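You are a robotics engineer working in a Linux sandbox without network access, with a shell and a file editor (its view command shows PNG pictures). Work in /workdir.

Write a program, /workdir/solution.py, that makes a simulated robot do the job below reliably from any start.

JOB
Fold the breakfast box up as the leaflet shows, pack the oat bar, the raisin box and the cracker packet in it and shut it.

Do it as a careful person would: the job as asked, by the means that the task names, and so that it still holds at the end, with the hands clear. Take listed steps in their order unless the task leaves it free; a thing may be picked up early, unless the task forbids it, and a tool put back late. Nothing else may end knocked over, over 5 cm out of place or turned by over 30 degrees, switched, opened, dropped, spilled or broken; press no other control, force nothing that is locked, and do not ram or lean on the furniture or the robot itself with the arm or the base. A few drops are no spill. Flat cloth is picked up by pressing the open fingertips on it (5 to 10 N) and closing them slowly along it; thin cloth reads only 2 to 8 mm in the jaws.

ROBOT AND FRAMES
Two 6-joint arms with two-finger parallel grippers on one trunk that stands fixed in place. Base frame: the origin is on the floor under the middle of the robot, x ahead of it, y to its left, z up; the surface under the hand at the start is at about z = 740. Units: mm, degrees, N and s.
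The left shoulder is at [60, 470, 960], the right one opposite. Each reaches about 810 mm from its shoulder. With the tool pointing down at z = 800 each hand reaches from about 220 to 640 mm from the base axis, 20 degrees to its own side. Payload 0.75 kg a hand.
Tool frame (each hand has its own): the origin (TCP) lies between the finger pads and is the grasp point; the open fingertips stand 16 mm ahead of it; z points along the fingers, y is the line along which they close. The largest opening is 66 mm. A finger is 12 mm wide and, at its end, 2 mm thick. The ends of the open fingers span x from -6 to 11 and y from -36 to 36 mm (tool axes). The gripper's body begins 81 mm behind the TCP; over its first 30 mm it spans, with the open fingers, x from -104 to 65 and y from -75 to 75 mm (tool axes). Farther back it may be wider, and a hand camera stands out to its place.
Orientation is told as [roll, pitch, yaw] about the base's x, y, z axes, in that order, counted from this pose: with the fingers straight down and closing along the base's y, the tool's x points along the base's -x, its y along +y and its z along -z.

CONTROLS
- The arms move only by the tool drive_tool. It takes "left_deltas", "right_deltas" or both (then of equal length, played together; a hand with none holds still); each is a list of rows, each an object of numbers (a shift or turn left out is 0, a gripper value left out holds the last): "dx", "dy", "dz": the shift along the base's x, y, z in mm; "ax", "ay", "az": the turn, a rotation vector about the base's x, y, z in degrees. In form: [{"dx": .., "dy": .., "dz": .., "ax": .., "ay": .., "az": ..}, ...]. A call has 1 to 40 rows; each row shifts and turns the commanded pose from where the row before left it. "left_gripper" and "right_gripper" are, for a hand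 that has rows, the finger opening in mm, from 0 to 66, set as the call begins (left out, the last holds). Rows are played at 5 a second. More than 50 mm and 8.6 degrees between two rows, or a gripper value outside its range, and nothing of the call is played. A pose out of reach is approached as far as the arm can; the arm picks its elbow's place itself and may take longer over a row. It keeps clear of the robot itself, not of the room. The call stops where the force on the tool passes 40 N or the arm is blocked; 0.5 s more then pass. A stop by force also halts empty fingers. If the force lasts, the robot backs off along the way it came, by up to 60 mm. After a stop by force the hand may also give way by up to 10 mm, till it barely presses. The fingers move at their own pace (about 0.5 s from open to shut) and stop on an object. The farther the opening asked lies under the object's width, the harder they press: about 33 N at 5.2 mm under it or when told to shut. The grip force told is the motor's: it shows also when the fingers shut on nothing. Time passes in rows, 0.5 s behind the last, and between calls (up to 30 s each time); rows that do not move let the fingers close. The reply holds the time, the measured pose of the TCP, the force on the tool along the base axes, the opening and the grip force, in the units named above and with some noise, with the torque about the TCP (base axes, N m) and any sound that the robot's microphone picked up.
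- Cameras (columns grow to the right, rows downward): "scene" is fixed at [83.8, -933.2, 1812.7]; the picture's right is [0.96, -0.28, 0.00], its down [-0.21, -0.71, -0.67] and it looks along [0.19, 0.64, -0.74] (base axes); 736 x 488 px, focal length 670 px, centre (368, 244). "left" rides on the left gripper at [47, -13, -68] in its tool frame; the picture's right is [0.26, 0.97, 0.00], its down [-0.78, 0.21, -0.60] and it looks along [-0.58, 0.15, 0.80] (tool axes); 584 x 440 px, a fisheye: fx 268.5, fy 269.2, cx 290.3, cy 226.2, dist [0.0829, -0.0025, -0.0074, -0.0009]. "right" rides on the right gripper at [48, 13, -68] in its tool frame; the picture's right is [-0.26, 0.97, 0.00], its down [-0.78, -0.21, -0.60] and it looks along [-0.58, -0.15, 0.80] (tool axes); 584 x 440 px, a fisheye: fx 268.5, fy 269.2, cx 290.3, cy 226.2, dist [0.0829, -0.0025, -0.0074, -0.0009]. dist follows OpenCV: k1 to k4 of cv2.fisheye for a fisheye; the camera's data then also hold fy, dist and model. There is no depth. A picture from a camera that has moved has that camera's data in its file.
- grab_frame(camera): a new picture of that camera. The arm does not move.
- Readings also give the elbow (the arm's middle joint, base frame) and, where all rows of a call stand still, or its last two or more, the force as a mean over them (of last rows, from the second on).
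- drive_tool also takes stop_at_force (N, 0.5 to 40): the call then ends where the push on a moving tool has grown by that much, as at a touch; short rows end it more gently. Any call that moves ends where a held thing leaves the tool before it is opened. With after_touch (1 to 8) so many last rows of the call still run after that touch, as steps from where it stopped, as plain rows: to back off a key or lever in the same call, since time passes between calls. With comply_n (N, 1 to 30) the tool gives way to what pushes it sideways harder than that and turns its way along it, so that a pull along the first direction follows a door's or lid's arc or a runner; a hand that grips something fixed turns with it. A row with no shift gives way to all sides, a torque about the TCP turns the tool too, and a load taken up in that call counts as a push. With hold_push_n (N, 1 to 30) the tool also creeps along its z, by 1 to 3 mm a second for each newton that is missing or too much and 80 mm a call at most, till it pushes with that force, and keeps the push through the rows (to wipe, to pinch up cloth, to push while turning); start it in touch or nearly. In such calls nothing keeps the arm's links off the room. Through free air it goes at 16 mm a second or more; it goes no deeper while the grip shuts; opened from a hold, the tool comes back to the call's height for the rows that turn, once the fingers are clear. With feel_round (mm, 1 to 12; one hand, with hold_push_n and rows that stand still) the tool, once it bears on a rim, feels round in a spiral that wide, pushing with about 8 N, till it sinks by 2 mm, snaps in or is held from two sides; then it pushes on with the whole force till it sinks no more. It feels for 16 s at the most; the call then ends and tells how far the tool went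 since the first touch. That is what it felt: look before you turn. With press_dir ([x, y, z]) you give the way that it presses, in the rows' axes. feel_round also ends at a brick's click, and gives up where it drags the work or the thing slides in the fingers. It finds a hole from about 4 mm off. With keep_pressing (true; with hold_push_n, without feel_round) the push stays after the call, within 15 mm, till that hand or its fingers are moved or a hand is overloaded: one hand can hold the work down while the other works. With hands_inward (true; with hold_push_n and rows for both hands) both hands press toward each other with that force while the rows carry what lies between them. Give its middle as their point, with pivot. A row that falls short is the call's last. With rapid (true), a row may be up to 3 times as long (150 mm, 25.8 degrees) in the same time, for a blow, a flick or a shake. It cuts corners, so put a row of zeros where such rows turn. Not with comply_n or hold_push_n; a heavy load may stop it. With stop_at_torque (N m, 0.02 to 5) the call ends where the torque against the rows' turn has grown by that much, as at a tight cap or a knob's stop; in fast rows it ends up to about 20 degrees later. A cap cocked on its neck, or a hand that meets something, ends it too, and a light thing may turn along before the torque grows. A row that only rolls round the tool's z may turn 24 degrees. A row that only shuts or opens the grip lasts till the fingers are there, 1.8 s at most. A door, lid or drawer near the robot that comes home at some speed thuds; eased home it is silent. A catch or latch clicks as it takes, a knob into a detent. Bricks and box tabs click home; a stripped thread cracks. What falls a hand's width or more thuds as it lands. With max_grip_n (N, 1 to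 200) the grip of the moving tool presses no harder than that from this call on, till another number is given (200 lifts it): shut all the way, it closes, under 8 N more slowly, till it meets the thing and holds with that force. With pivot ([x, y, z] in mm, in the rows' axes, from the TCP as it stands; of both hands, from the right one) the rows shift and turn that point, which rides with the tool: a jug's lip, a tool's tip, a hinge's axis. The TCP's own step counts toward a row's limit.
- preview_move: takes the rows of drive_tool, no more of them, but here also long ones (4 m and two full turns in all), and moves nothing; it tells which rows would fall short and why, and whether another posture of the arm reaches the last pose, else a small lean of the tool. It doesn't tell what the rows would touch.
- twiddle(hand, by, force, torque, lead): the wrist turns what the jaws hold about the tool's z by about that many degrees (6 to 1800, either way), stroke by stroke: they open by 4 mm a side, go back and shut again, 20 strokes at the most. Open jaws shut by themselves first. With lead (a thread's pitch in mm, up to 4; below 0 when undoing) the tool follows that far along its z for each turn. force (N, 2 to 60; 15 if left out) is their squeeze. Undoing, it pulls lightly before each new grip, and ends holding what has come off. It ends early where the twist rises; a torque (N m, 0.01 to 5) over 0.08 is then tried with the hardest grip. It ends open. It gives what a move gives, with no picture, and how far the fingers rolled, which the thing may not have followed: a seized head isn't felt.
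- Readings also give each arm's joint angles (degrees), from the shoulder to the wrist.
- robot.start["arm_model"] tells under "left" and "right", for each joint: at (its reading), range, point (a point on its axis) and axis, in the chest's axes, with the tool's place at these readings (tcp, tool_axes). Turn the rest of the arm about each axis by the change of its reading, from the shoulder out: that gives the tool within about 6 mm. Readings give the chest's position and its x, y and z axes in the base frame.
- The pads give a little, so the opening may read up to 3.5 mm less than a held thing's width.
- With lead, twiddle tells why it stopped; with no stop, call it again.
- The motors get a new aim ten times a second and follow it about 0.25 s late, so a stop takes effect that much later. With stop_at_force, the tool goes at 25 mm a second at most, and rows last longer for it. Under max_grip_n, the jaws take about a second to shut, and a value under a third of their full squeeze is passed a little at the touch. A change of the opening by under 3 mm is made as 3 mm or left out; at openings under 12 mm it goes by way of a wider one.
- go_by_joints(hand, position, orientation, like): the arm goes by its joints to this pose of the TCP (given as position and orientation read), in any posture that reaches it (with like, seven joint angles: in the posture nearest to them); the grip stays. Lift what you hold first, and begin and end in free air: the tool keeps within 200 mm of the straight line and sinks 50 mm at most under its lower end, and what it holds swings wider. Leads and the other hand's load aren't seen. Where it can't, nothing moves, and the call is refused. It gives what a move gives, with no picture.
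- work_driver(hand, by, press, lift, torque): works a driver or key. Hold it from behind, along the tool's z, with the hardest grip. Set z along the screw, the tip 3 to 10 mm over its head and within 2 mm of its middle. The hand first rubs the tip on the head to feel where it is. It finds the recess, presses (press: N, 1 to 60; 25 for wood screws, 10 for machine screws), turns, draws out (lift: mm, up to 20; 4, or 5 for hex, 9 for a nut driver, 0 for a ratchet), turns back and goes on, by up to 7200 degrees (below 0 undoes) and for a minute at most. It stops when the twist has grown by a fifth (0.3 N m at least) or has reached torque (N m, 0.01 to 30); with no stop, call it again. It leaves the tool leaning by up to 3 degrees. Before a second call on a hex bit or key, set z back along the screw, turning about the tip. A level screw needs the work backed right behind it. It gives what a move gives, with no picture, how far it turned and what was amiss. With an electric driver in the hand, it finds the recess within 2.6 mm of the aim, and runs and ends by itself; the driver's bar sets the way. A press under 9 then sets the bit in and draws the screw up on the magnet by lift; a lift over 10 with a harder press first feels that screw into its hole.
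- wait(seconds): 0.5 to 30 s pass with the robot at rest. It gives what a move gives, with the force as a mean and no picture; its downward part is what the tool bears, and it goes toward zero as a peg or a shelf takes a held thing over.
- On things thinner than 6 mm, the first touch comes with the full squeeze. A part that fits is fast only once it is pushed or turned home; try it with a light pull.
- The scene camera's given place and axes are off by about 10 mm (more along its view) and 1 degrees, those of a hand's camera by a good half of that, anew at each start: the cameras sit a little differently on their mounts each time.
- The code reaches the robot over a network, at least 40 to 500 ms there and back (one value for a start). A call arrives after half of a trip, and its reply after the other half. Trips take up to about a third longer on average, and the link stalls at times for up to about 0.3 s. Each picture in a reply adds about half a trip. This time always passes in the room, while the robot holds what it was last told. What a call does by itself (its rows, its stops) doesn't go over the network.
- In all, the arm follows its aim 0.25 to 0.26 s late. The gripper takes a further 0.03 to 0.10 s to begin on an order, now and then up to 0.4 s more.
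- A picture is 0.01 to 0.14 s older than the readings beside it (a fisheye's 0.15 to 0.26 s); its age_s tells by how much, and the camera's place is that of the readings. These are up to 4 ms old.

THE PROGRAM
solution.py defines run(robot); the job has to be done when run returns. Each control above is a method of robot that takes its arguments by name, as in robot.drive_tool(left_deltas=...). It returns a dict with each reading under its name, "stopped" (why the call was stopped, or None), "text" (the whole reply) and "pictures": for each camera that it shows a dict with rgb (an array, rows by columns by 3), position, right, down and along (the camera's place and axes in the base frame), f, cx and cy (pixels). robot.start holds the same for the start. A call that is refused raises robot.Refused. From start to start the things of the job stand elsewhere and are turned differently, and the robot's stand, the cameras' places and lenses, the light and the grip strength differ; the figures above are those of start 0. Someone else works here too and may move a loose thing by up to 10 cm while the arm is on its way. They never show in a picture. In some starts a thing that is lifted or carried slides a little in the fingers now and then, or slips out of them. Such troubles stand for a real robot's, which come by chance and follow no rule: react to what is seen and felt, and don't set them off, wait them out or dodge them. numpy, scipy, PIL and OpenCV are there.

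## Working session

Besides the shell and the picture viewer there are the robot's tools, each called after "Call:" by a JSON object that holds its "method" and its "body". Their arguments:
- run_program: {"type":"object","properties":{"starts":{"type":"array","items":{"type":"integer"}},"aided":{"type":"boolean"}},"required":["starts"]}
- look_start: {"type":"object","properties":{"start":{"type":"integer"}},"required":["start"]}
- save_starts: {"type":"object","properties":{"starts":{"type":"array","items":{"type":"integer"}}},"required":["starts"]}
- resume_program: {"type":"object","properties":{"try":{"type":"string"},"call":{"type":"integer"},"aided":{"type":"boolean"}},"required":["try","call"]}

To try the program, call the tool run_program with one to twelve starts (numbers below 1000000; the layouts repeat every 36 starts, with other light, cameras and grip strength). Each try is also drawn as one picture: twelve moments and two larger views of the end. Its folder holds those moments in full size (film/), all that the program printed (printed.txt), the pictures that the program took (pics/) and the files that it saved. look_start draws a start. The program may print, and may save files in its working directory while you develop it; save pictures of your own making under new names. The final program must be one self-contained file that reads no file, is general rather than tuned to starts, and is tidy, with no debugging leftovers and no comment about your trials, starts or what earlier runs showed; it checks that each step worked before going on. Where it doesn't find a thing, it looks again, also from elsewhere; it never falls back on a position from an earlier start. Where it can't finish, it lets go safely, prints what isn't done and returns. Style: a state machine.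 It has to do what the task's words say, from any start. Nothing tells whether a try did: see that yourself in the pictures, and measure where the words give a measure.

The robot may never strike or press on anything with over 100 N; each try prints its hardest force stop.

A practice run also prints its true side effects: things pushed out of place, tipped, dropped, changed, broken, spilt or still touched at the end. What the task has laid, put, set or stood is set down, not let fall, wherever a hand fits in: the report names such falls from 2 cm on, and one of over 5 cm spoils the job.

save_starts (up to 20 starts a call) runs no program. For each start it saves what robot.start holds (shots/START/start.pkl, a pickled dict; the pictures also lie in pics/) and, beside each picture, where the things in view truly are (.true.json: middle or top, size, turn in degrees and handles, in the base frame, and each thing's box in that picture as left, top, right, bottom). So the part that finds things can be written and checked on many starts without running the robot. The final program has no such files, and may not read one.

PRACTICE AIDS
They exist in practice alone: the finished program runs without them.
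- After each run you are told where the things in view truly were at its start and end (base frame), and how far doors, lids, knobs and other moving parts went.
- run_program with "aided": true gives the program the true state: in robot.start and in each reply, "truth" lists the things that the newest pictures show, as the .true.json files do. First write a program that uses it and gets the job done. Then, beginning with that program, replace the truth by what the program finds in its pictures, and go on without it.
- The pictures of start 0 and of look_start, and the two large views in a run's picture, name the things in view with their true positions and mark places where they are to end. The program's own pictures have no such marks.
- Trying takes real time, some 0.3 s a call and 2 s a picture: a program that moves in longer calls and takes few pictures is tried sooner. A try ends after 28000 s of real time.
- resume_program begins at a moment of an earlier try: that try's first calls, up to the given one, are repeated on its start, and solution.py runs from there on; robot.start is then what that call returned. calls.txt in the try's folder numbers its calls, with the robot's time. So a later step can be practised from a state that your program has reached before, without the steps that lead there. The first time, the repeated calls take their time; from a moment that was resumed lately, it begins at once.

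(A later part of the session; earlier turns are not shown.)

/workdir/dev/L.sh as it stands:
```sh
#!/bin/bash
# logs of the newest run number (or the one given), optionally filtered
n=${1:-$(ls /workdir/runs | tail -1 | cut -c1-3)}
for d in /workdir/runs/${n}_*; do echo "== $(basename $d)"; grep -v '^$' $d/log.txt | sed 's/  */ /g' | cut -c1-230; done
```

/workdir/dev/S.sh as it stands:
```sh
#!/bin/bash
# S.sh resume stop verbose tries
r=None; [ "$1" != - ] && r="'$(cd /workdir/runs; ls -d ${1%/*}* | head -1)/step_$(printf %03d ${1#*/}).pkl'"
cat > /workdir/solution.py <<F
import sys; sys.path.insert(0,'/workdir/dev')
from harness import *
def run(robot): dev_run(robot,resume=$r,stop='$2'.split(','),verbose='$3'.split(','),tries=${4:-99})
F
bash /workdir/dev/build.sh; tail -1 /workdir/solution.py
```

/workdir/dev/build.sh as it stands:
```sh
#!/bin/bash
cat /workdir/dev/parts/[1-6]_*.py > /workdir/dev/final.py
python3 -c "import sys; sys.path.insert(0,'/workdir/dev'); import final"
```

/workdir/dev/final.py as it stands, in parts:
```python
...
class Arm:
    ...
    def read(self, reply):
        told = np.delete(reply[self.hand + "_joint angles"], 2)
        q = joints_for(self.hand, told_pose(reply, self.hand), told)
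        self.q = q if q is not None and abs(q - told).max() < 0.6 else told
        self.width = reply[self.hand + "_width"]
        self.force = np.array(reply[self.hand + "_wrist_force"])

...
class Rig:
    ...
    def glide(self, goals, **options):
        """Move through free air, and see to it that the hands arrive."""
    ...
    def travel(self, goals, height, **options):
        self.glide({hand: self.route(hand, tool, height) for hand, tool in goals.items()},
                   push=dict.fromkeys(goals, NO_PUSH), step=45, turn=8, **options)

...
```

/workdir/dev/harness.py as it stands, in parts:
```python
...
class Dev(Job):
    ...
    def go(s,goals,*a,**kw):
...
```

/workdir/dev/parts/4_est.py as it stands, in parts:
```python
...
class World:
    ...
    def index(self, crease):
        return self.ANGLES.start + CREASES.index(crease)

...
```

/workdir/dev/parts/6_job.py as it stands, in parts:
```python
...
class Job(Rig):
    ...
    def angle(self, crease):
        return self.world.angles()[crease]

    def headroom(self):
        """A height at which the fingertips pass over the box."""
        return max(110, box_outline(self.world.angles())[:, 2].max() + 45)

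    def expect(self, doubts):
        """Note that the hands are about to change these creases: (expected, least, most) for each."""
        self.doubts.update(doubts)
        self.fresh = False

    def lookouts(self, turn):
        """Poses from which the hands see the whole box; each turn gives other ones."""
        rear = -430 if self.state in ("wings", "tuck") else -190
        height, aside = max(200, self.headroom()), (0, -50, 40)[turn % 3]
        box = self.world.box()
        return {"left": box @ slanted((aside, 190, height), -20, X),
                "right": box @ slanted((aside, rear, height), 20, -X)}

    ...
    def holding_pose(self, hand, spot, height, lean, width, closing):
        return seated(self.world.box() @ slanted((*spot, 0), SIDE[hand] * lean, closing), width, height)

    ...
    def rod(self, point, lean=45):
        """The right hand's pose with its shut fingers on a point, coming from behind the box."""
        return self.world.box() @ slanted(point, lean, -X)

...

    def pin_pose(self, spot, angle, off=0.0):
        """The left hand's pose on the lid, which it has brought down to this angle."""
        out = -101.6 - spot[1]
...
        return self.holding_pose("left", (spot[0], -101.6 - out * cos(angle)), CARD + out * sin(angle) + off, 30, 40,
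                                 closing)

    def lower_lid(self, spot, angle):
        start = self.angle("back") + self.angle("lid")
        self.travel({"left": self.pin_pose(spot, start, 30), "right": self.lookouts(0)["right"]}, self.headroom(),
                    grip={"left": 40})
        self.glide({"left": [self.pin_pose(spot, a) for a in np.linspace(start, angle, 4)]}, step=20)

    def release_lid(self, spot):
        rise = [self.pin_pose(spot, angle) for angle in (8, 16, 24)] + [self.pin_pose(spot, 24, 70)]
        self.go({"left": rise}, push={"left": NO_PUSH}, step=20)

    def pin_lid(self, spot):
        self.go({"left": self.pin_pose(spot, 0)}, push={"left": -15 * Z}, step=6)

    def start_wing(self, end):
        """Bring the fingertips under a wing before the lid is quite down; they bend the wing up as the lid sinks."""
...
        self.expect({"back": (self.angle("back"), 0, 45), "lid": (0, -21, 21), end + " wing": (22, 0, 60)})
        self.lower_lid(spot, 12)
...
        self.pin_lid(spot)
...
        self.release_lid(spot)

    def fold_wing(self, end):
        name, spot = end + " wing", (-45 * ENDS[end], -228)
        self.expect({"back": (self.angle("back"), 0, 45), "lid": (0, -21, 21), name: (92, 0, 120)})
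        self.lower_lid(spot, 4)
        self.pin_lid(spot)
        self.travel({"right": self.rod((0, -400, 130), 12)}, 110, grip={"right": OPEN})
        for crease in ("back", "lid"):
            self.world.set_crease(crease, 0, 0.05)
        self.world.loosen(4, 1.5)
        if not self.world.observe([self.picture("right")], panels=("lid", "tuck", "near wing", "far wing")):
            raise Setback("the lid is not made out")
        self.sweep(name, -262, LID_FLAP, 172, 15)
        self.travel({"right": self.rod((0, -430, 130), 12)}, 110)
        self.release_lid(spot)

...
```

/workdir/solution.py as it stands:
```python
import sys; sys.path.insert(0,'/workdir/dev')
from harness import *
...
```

```bash
cd /workdir; dev/L.sh
```

```text
== 082_start5
WINGS 427
 > start_wing near
 start_wing:5 430 r [-117 -385 24] e [-0.1 -0.2 -1.4] F [-5, -1, 5] w0 back=20.2 lid=-1.7 nw=0.2 386.0 148.0
 start_wing:6 431 r [-118 -320 7.0] e [-0.8 -1.6 -1.0] F [-4, -3, 5] w0 back=20.2 lid=-1.7 nw=0.2 386.0 148.0
 start_wing:7 432 l [2.9 -213 13.9] e [2.9 2.3 8.3] F [-12, 18, 29] w40 back=20.7 lid=8.0 nw=7.3 390.0 143.0
 start_wing:8 433 r [-118 -322 4.7] e [-1.0 -5.4 -6.2] F [0, -5, -17] w0 back=20.7 lid=7.9 nw=7.8 390.0 143.0
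 start_wing:9 434 r [-119 -448 59] e [-1.8 2.4 -0.8] F [6, 0, -6] w0 back=19.5 lid=0.0 nw=0.3 389.0 144.0
WINGS 435
 survey 438 t878 [387 157 0.8] err [1.0 1.8 -0.2] 291/314 back 18/(19.4) lid 0/-1.3 fbe 85/88.9
 > start_wing near
 start_wing:5 441 r [-119 -384 23] e [-1.8 0.8 -2.0] F [-4, -2, 5] w0 back=19.1 lid=-1.7 nw=0.3 386.0 155.0
 start_wing:6 442 r [-118 -319 7.7] e [-1.0 -0.7 -0.3] F [-4, -3, 4] w0 back=19.1 lid=-1.7 nw=0.3 386.0 155.0
 start_wing:7 443 l [2.6 -212 12.7] e [2.6 2.9 7.1] F [-9, 14, 28] w40 back=19.1 lid=6.9 nw=7.4 391.0 152.0
 start_wing:8 444 r [-118 -321 4.6] e [-0.4 -5.0 -6.3] F [0, -5, -16] w0 back=19.1 lid=6.8 nw=7.8 392.0 152.0
 start_wing:9 445 r [-117 -449 61] e [-0.1 0.6 0.7] F [5, 0, -6] w0 back=18.8 lid=0.0 nw=0.2 391.0 153.0
WINGS 446
 survey 449 t902 [391 163 -0.6] err [0.8 1.3 -0.6] 303/329 back 18/(20.4) lid 1/-1.3 fbe 84/88.9
 > start_wing near
 start_wing:5 452 r [-119 -386 23] e [-1.9 -1.0 -2.2] F [-4, -2, 5] w0 back=19.8 lid=-1.7 nw=0.2 390.0 161.0
 start_wing:6 453 r [-118 -318 7.3] e [-1.0 0.5 -0.7] F [-3, -4, 4] w0 back=19.8 lid=-1.7 nw=0.2 390.0 161.0
 start_wing:7 454 l [4.2 -213 15.5] e [4.1 2.2 9.9] F [-13, 20, 31] w40 back=20.2 lid=9.5 nw=7.9 395.0 157.0
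 start_wing:8 455 r [-118 -320 4.7] e [-1.2 -3.9 -6.1] F [-1, -4, -19] w0 back=20.1 lid=7.7 nw=8.4 396.0 157.0
 start_wing:9 456 r [-117 -449 60] e [0.1 1.0 -0.3] F [5, 1, -6] w0 back=19.4 lid=0.0 nw=0.0 396.0 159.0
WINGS 457
 survey 460 t926 [392 172 -1.8] err [1.2 1.3 0.2] 319/327 back 18/(19.3) lid -0/-1.4 fbe 84/88.8
 > move_box
WINGS 468
 survey 471 t950 [387 150 1.0] err [1.0 1.5 -0.0] 302/309 fbe 84/88.8
 > start_wing near
 start_wing:5 474 r [-117 -386 25] e [0.5 -0.7 0.2] F [-5, -1, 4] w0 back=19.2 lid=-1.9 nw=0.1 386.0 149.0
 start_wing:6 475 r [-118 -319 7.1] e [-1.3 -0.5 -0.9] F [-3, -3, 4] w0 back=19.2 lid=-1.9 nw=0.1 386.0 149.0
 start_wing:7 476 l [2.2 -212 12.2] e [2.1 2.6 6.6] F [-10, 17, 28] w40 back=19.0 lid=6.1 nw=7.9 394.0 147.0
 start_wing:8 477 r [-117 -321 4.7] e [-0.2 -5.1 -6.1] F [0, -5, -16] w0 back=19.0 lid=5.8 nw=8.8 394.0 147.0
 start_wing:9 478 r [-116 -450 59] e [0.8 0.5 -1.2] F [5, 1, -6] w0 back=18.9 lid=0.0 nw=0.4 394.0 147.0
WINGS 479
 survey 482 t974 [391 159 -0.6] err [0.2 0.8 -0.6] 290/324 back 19/(20.5) lid 1/-1.3 fbe 84/88.8
 > let_go
PRINT Gave up (near wing: 5 tries). Not done: the lid's wings, the lid's flap, packing, shutting the lid.
END 486 t 980.2
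```

```bash
cd /workdir; python3 - <<'E'
p='dev/parts/6_job.py'; s=open(p).read()
a=s.index("    def pin_pose(self"); b=s.index("    def fold_wing(self")
s=s[:a]+'''    def pin_pose(self, spot, angle, off=0.0):
        """The left hand's pose on the lid, which it has brought down to this angle."""
        out = -101.6 - spot[1]
        closing = -X if spot[1] < -250 else X
        return self.holding_pose("left", (spot[0], -101.6 - out * cos(angle)), CARD + out * sin(angle) + off, 30, 40,
                                 closing)

    def lower_lid(self, spot, angle):
        start = self.angle("back") + self.angle("lid")
        self.travel({"left": self.pin_pose(spot, start, 30), "right": self.lookouts(0)["right"]}, self.headroom(),
                    grip={"left": 40})
        self.glide({"left": [self.pin_pose(spot, a) for a in np.linspace(start, angle, 4)]}, step=20)

    def release_lid(self, spot):
        rise = [self.pin_pose(spot, angle) for angle in (8, 16, 24)] + [self.pin_pose(spot, 24, 70)]
        self.go({"left": rise}, push={"left": NO_PUSH}, step=20)

    def pin_lid(self, spot):
        self.go({"left": self.pin_pose(spot, 0)}, push={"left": -15 * Z}, step=6)

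    def start_wing(self, end):
        """Bring the fingertips under a wing before the lid is quite down; they bend the wing up as the lid sinks."""
        spot, across = (55 * ENDS[end], -272), 124 * ENDS[end]
        self.expect({"back": (self.angle("back"), 0, 45), "lid": (0, -21, 21), end + " wing": (22, 0, 60)})
        self.lower_lid(spot, 12)
        self.travel({"right": self.rod((across, -400, 25), 50)}, 110, grip={"right": 0})
        self.glide({"right": [self.rod((across, -355, 9), 50), self.rod((across, -316, 8), 50)]}, step=12)
        self.pin_lid(spot)
        self.go({"right": self.rod((across, -314, 11), 50)}, push={"right": 5 * Z}, rest=1)
        self.go({"right": [self.rod((across, -345, 10), 50), self.rod((across, -450, 60))]}, push={"right": NO_PUSH}, step=20)
        self.release_lid(spot)

'''+s[b:]
open(p,'w').write(s)
E
dev/S.sh 080/427 tuck start_wing 3
```

```text
def run(robot): dev_run(robot,resume='080_start5/step_427.pkl',stop='tuck'.split(','),verbose='start_wing'.split(','),tries=3)
```

Call:
{"method": "resume_program", "body": {"try": "runs/080_start5", "call": 427, "aided": true}}

```text
start 5: the program ran to its end; ended at 959 s after 41 calls; force stops 0; side effects: none; picture: runs/083_start5/film.png
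truly, at the start (base frame, mm): breakfast box middle [337.0, -155.0, 741.0], turned -165.0 degrees; oat bar middle [391.0, 140.0, 750.0], turned -165.0 degrees; breakfast box inside top [337.0, -157.0, 743.0], turned -165.0 degrees; raisin box middle [546.0, 119.0, 749.0], turned -85.0 degrees; cracker packet middle [448.0, 251.0, 750.0], turned -105.0 degrees; breakfast box inner wall middle [291.0, 19.0, 741.0], turned to 0.0 degrees (shut 90.0, open 0.0); breakfast box right side middle [220.0, -186.0, 741.0], turned to 0.0 degrees (shut 90.0, open 0.0); breakfast box wall top middle [297.0, -7.0, 741.0], turned to 0.0 degrees (shut 90.0, open 0.0); breakfast box front wall middle [304.0, -34.0, 741.0], turned to -0.0 degrees (shut 90.0, open 0.0); breakfast box back wall middle [369.0, -277.0, 741.0], turned to -0.0 degrees (shut 90.0, open 0.0); breakfast box left side middle [453.0, -124.0, 741.0], turned to 0.0 degrees (shut 90.0, open 0.0); breakfast box left front ear middle [420.0, -1.0, 741.0], turned to -0.0 degrees (shut 90.0, open 0.0); breakfast box right front ear middle [187.0, -63.0, 741.0], turned to -0.0 degrees (shut 90.0, open 0.0); breakfast box right back ear middle [252.0, -307.0, 741.0], turned to 0.0 degrees (shut 90.0, open 0.0); breakfast box left back ear middle [485.0, -245.0, 741.0], turned to 0.0 degrees (shut 90.0, open 0.0); breakfast box lid middle [400.0, -393.0, 741.0], turned to 0.0 degrees (shut 90.0, open 0.0)
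truly, at the end (base frame, mm): breakfast box middle [400.0, 155.0, 741.0], turned 179.0 degrees; oat bar middle [478.0, 354.0, 750.0], turned -180.0 degrees; breakfast box inside top [400.0, 153.0, 743.0], turned 179.0 degrees; raisin box middle [590.0, 356.0, 749.0], turned -1.0 degrees; cracker packet middle [359.0, 343.0, 750.0], turned 180.0 degrees; breakfast box lid flap middle [391.0, -196.0, 817.0], turned to 1.0 degrees (shut 90.0, open 0.0); breakfast box wall top middle [402.0, 253.0, 790.0], turned to 80.2 degrees (shut 90.0, open 0.0); breakfast box front wall middle [402.0, 256.0, 766.0], turned to 89.5 degrees (shut 90.0, open 0.0); breakfast box inner wall middle [402.0, 249.0, 767.0], turned to 98.8 degrees (shut 90.0, open 0.0); breakfast box lid middle [394.0, -85.0, 784.0], turned to -2.0 degrees (shut 90.0, open 0.0); breakfast box left lid wing middle [504.0, -91.0, 785.0], turned to 0.3 degrees (shut 90.0, open 0.0); breakfast box right lid wing middle [283.0, -85.0, 786.0], turned to 4.0 degrees (shut 90.0, open 0.0); breakfast box right side middle [304.0, 157.0, 766.0], turned to 90.6 degrees (shut 90.0, open 0.0); breakfast box left side middle [496.0, 152.0, 766.0], turned to 90.0 degrees (shut 90.0, open 0.0); breakfast box right back ear middle [328.0, 58.0, 765.0], turned to 88.9 degrees (shut 90.0, open 0.0); breakfast box left back ear middle [467.0, 54.0, 765.0], turned to 88.9 degrees (shut 90.0, open 0.0)
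truly, parts that move: breakfast box inner wall turns from 90 (shut) to 0 (open) degrees: 0 at the start, 0 to 98.9 on the way, 98.8 at the end; breakfast box right side turns from 90 (shut) to 0 (open) degrees: 0 at the start, 0 to 90.7 on the way, 90.6 at the end; breakfast box wall top turns from 90 (shut) to 0 (open) degrees: 0 at the start, 0 to 80.2 on the way, 80.2 at the end; breakfast box front wall turns from 90 (shut) to 0 (open) degrees: -0 at the start, -0 to 89.5 on the way, 89.5 at the end; breakfast box back wall turns from 90 (shut) to 0 (open) degrees: -0 at the start, -0 to 24.4 on the way, 18.4 at the end; breakfast box left side turns from 90 (shut) to 0 (open) degrees: 0 at the start, 0 to 90.1 on the way, 90 at the end; breakfast box left front ear turns from 90 (shut) to 0 (open) degrees: -0 at the start, -0 to -0 on the way, -0 at the end; breakfast box right front ear turns from 90 (shut) to 0 (open) degrees: -0 at the start, -0 to 89.6 on the way, 89.6 at the end
Gave up (near wing: 3 tries). Not done: the lid's wings, the lid's flap, packing, shutting the lid.
```

```bash
cd /workdir; dev/L.sh
```

```text
== 083_start5
WINGS 427
 > start_wing near
 start_wing:5 431 r [-125 -402 23] e [-1.4 -1.5 -2.3] F [-4, -2, 5] w0 back=20.1 lid=-1.8 nw=0.2 386.0 148.0
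 start_wing:6 432 r [-124 -317 7.5] e [0.4 -1.3 -0.5] F [-4, -2, 4] w0 back=20.1 lid=-1.8 nw=0.2 386.0 148.0
 start_wing:7 433 l [-50 -266 6.2] e [4.6 5.6 0.7] F [-8, 18, 25] w40 back=19.3 lid=0.0 nw=17.3 399.0 147.0
 start_wing:8 434 r [-124 -318 5.7] e [0.1 -3.9 -5.1] F [0, -5, -18] w0 back=19.3 lid=0.0 nw=18.3 399.0 147.0
 start_wing:9 435 r [-123 -449 60] e [0.7 1.3 0.4] F [4, 0, -6] w0 back=19.3 lid=0.0 nw=3.3 399.0 147.0
WINGS 436
 survey 440 t892 [399 156 -0.8] err [0.9 1.4 0.2] 302/327 back 17/(18.6) lid -1/-2.0 nw 4/3.3 fbe 85/89.0
 > move_box
WINGS 448
 survey 451 t915 [388 151 0.8] err [0.9 1.9 -0.2] 300/309 fbe 84/89.0
 > start_wing near
 start_wing:5 455 r [-124 -400 22] e [0.4 0.1 -3.3] F [-3, -1, 4] w0 back=18.9 lid=-2.2 nw=3.3 387.0 149.0
 start_wing:6 456 r [-125 -316 8.2] e [-1.0 -0.2 0.2] F [-3, -3, 4] w0 back=18.9 lid=-2.2 nw=3.3 387.0 149.0
 start_wing:7 457 l [-52 -266 6.0] e [3.4 5.6 0.6] F [-7, 17, 24] w39 back=18.8 lid=0.0 nw=17.4 400.0 148.0
 start_wing:8 458 r [-125 -318 5.2] e [-1.3 -4.1 -5.6] F [-2, -7, -15] w0 back=18.8 lid=0.0 nw=17.4 400.0 148.0
 start_wing:9 459 r [-123 -449 61] e [0.4 0.9 0.6] F [5, 1, -6] w0 back=18.8 lid=0.0 nw=4.0 400.0 147.0
WINGS 460
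 survey 464 t953 [401 156 -1.6] err [0.7 1.2 -0.6] 300/325 back 18/(18.4) lid -1/-2.0 nw 3/4.0 fbe 84/88.9
 > let_go
PRINT Gave up (near wing: 3 tries). Not done: the lid's wings, the lid's flap, packing, shutting the lid.
END 468 t 959.1
```

```bash
cd /workdir; ls; ls dev dev/parts; wc -l dev/parts/*; cat dev/S.sh dev/L.sh dev/build.sh; cat dev/harness.py
```

```text
dev
mont.py
pics
runs
shots
solution.py
start0
t1.py
t2.py
dev:
L.sh
S.sh
W10.pkl
W17.pkl
__pycache__
build.sh
cal.pkl
crop.py
est.py
ex.py
final.py
geo.py
harness.py
job.py
lg.py
mot.py
off.py
off2.py
parts
s2.sh
scenecams.pkl
sh.sh
show.py
show.sh
t10.py
t11.py
t12.py
t13.py
t14.py
t15.py
t16.py
t17.py
t18.py
t19.py
t20.py
t21.py
t22.py
t23.py
t3.py
t4.py
t5.py
t6.py
t7.py
t8.py
t9.py
util.py
vis.py

dev/parts:
1_geo.py
2_box.py
3_vis.py
4_est.py
5_rig.py
6_job.py
  236 dev/parts/1_geo.py
  116 dev/parts/2_box.py
  194 dev/parts/3_vis.py
  155 dev/parts/4_est.py
  237 dev/parts/5_rig.py
  815 dev/parts/6_job.py
 1753 total
#!/bin/bash
# S.sh resume stop verbose tries
r=None; [ "$1" != - ] && r="'$(cd /workdir/runs; ls -d ${1%/*}* | head -1)/step_$(printf %03d ${1#*/}).pkl'"
cat > /workdir/solution.py <<F
import sys; sys.path.insert(0,'/workdir/dev')
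from harness import *
def run(robot): dev_run(robot,resume=$r,stop='$2'.split(','),verbose='$3'.split(','),tries=${4:-99})
F
bash /workdir/dev/build.sh; tail -1 /workdir/solution.py
#!/bin/bash
# logs of the newest run number (or the one given), optionally filtered
n=${1:-$(ls /workdir/runs | tail -1 | cut -c1-3)}
for d in /workdir/runs/${n}_*; do echo "== $(basename $d)"; grep -v '^$' $d/log.txt | sed 's/  */ /g' | cut -c1-230; done
#!/bin/bash
cat /workdir/dev/parts/[1-6]_*.py > /workdir/dev/final.py
python3 -c "import sys; sys.path.insert(0,'/workdir/dev'); import final"
import sys,pickle,copy,time,traceback,json,os
sys.path.insert(0,'/workdir/dev')
import final
from final import *
TN={'far side':'left side','near side':'right side','far front ear':'left front ear','near front ear':'right front ear','far back ear':'left back ear','near back ear':'right back ear','front':'front wall','top':'wall top','inner':'inner wall','back':'back wall','lid':'lid','far wing':'left lid wing','near wing':'right lid wing','tuck':'lid flap'}
SH={k:''.join(w[0] for w in k.split()) if ' ' in k else k for k in TN}
def fmt(a): return '['+' '.join('%.0f'%v if abs(v)>=20 else '%.1f'%v for v in np.ravel(a))+']'
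class Proxy:
    def __init__(s,robot): s.robot=robot; s.start=robot.start; s.Refused=robot.Refused; s.n=0; s.truth={}; s.f=open('log.txt','w'); s.t=robot.start['time_s']; s.take(robot.start)
    def take(s,r):
        for t in r.get('truth',[]): s.truth[t['name']]=dict(t,n=s.n)
        s.t=r.get('time_s',s.t)
    def say(s,*a): print(*[fmt(v) if isinstance(v,np.ndarray) else v for v in a],file=s.f,flush=True)
    def __getattr__(s,k):
        def call(**kw):
            r=getattr(s.robot,k)(**kw); s.n+=1; s.take(r)
            if k=='drive_tool':
                if r['stopped']: s.say('   STOP',s.n,r['stopped'][:150])
                for l in r['text'].split('\n'):
                    if l.startswith('heard') or 'short' in l: s.say('   TEXT',s.n,l[:200])
            if k=='preview_move' and 'short' in r['text']: s.say('   PREVIEW',r['text'][:200].replace('\n','|'))
            return r
        return call
def true_place(T):
    b=T['breakfast box']; ref={'front wall':(0,125.7),'back wall':(0,-125.7),'left side':(120.65,0),'right side':(-120.65,0),'inner wall':(0,180),'lid':(0,-246.4)}
    A=[(0,0)];B=[b['centre'][:2]]
    for k,v in ref.items():
        t=T.get('breakfast box '+k)
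        if t and t['n']==b['n'] and t['centre'][2]<743 and abs(t['now'])<2: A.append(v);B.append(t['centre'][:2])
    if len(A)<3: return np.r_[b['centre'][:2],wrap(b['yaw']-180)]
    A=np.array(A)@[1,1j];B=np.array(B)@[1,1j]
    z=((B-B.mean())*np.conj(A-A.mean())).sum(); z/=abs(z); c=B.mean()-z*A.mean()
    return np.array([c.real,c.imag,np.degrees(np.angle(z))])
class Dev(Job):
    verbose=()
    def say(s,*a): s.robot.say(*a)
    def picture(s,hand):
        data=s.robot.grab_frame(camera=hand)['pictures'][hand]; p=Picture(data,hand,s.arms[hand].q,s.arms[hand].width); data['width']=s.arms[hand].width
        p.file=os.getcwd()+'/im_%03d.pkl'%s.robot.n; pickle.dump((data,hand,p.joints,s.world,dict(s.robot.truth)),open(p.file,'wb')); return p
    def true_angles(s): return {k:s.robot.truth['breakfast box '+v]['now'] for k,v in TN.items() if 'breakfast box '+v in s.robot.truth}
    def report(s,tag):
        T=s.robot.truth
        if 'breakfast box' not in T: return s.say(tag,s.robot.n,s.world.place(),getattr(s.world,'fit',''),*['%s %.0f'%(SH[k],v) for k,v in s.world.angles().items() if abs(v)>1])
        tp=true_place(T); ta=s.true_angles(); out=[]
        for k,v in s.world.angles().items():
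            t=ta.get(k)
            if t is not None and (abs(v-t)>3 or (k in s.changed and abs(t)>1)): out.append('%s %.0f/%s'%(SH[k],v,t if T['breakfast box '+TN[k]]['n']>=s.robot.n-1 else '(%s)'%t))
        s.say(tag,s.robot.n,'t%d'%s.robot.t,s.world.place(),'err',s.world.place()-tp,'tilt%d'%T['breakfast box']['tilt'] if T['breakfast box']['tilt'] else '','%d/%d'%tuple(getattr(s.world,'fit',(0,0))),*out)
    def survey(s):
        was=s.fresh; s.changed=list(s.doubts)
        try: super().survey()
        finally:
            if not was: s.report('  survey')
    def survey_blank(s):
        s.changed=[]; super().survey_blank(); s.report('  blank')
    def note_packets(s,p):
        pickle.dump((s.world,p.file,p.hand,p.joints,dict(s.robot.truth)),open('pk_%03d.pkl'%s.robot.n,'wb'))
        seen=super().note_packets(p); T=s.robot.truth
        s.say('  packets',s.robot.n,*['%s %s%s'%(n[:3],fmt(s.packets[n].round()),'e'+fmt(np.r_[s.packets[n][:2]-T[n]['centre'][:2],wrap(s.packets[n][2]-T[n]['yaw'],180)]) if n in T else '') for n in seen])
        return seen
    def go(s,goals,*a,**kw):
        super().go(goals,*a,**kw)
        fr=sys._getframe(1); 
        while fr.f_code.co_name in('glide','travel','swing','insist','press','drag','pin_lid'): fr=fr.f_back
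        if fr.f_code.co_name in s.verbose:
            B=s.world.box(); ta=s.true_angles(); out=[]
            for h in goals: out+=[h[0],apply(inverse(B)@s.at(h),TIP),'e',B[:3,:3].T@gap(s.goal[h],s.at(h))[:3],'F',(B[:3,:3].T@s.arms[h].force).round().astype(int).tolist(),'w%.0f'%s.arms[h].width]
            b=s.robot.truth.get('breakfast box')
            s.say('    %s:%d'%(fr.f_code.co_name,fr.f_lineno-fr.f_code.co_firstlineno),s.robot.n,*out,*['%s=%s'%(SH[k],ta.get(k)) for k in s.doubts],*(b['centre'][:2] if b else ''))
    def jaws(s,hand,*a,**kw):
        super().jaws(hand,*a,**kw); fr=sys._getframe(1)
        if fr.f_code.co_name in s.verbose: ta=s.true_angles(); s.say('    jaws',s.robot.n,'w%.1f'%s.arms[hand].width,'g%.0f'%s.reply[hand+'_gripper_force'],apply(inverse(s.world.box())@s.at(hand),TIP),*['%s=%s'%(SH[k],ta.get(k)) for k in s.doubts])
    def step(s):
        d={k:v for k,v in s.__dict__.items() if k not in('robot','reply')}
        pickle.dump((d,s.robot.n,s.robot.truth),open('step_%03d.pkl'%s.robot.n,'wb'))
        if s.state in s.stop: raise KeyboardInterrupt
        s.say(s.state.upper(),s.robot.n); super().step()
    def attempt(s,name,limit): return super().attempt(name,min(limit,s.limit if name.startswith('setback') else s.tries))
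for name in ('drag_blank','move_box','nudge_packet','move_packet','nip','sweep','fold_ear','break_wall_top','lock_front','break_back_wall','raise_back_wall','fold_wing','start_wing','fold_tuck','shut_lid','let_go'):
    def wrapped(s,*a,_n=name,**k):
        s.say('  >',_n,*[v for v in a if isinstance(v,(str,list))]); return getattr(Job,_n)(s,*a,**k)
    setattr(Dev,name,wrapped)
_obs=World.observe
def observe(w,pictures,doubts=None,panels=NAMES):
    J=CUR[0]; before=copy.deepcopy(w); ok=_obs(w,pictures,doubts,panels)
    pickle.dump((before,[(p.file,p.hand,p.joints) for p in pictures],doubts,panels,dict(J.robot.truth),w),open('obs_%03d.pkl'%J.robot.n,'wb'))
    if not ok or J.state in('find_box','lay_out') and 'cal' in J.verbose: J.changed=[]; J.report('  observe %s'%ok)
    return ok
CUR=[None]
def dev_run(robot,resume=None,stop=(),verbose=(),limit=3,tries=99,before=None):
    P=Proxy(robot); J=Dev(P); CUR[0]=J; World.observe=observe; J.changed=[]
    final.print=lambda *a: (P.say('PRINT',*a),print(*a))
    if resume:
        d,P.n,T=pickle.load(open('/workdir/runs/'+resume,'rb')); J.__dict__.update(d); P.truth=T
        if J.state in list(STEPS)[6:]: [J.world.set_crease(k,v,0.05) for k,v in LOCKED_FRONT.items()]
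    J.stop,J.verbose,J.limit,J.tries=stop,verbose,limit,tries
    try:
        if before: before(J)
        J.run()
    except KeyboardInterrupt: pass
    except Exception: P.say(traceback.format_exc()[-900:])
    P.say('END',P.n,'t',P.t)
```

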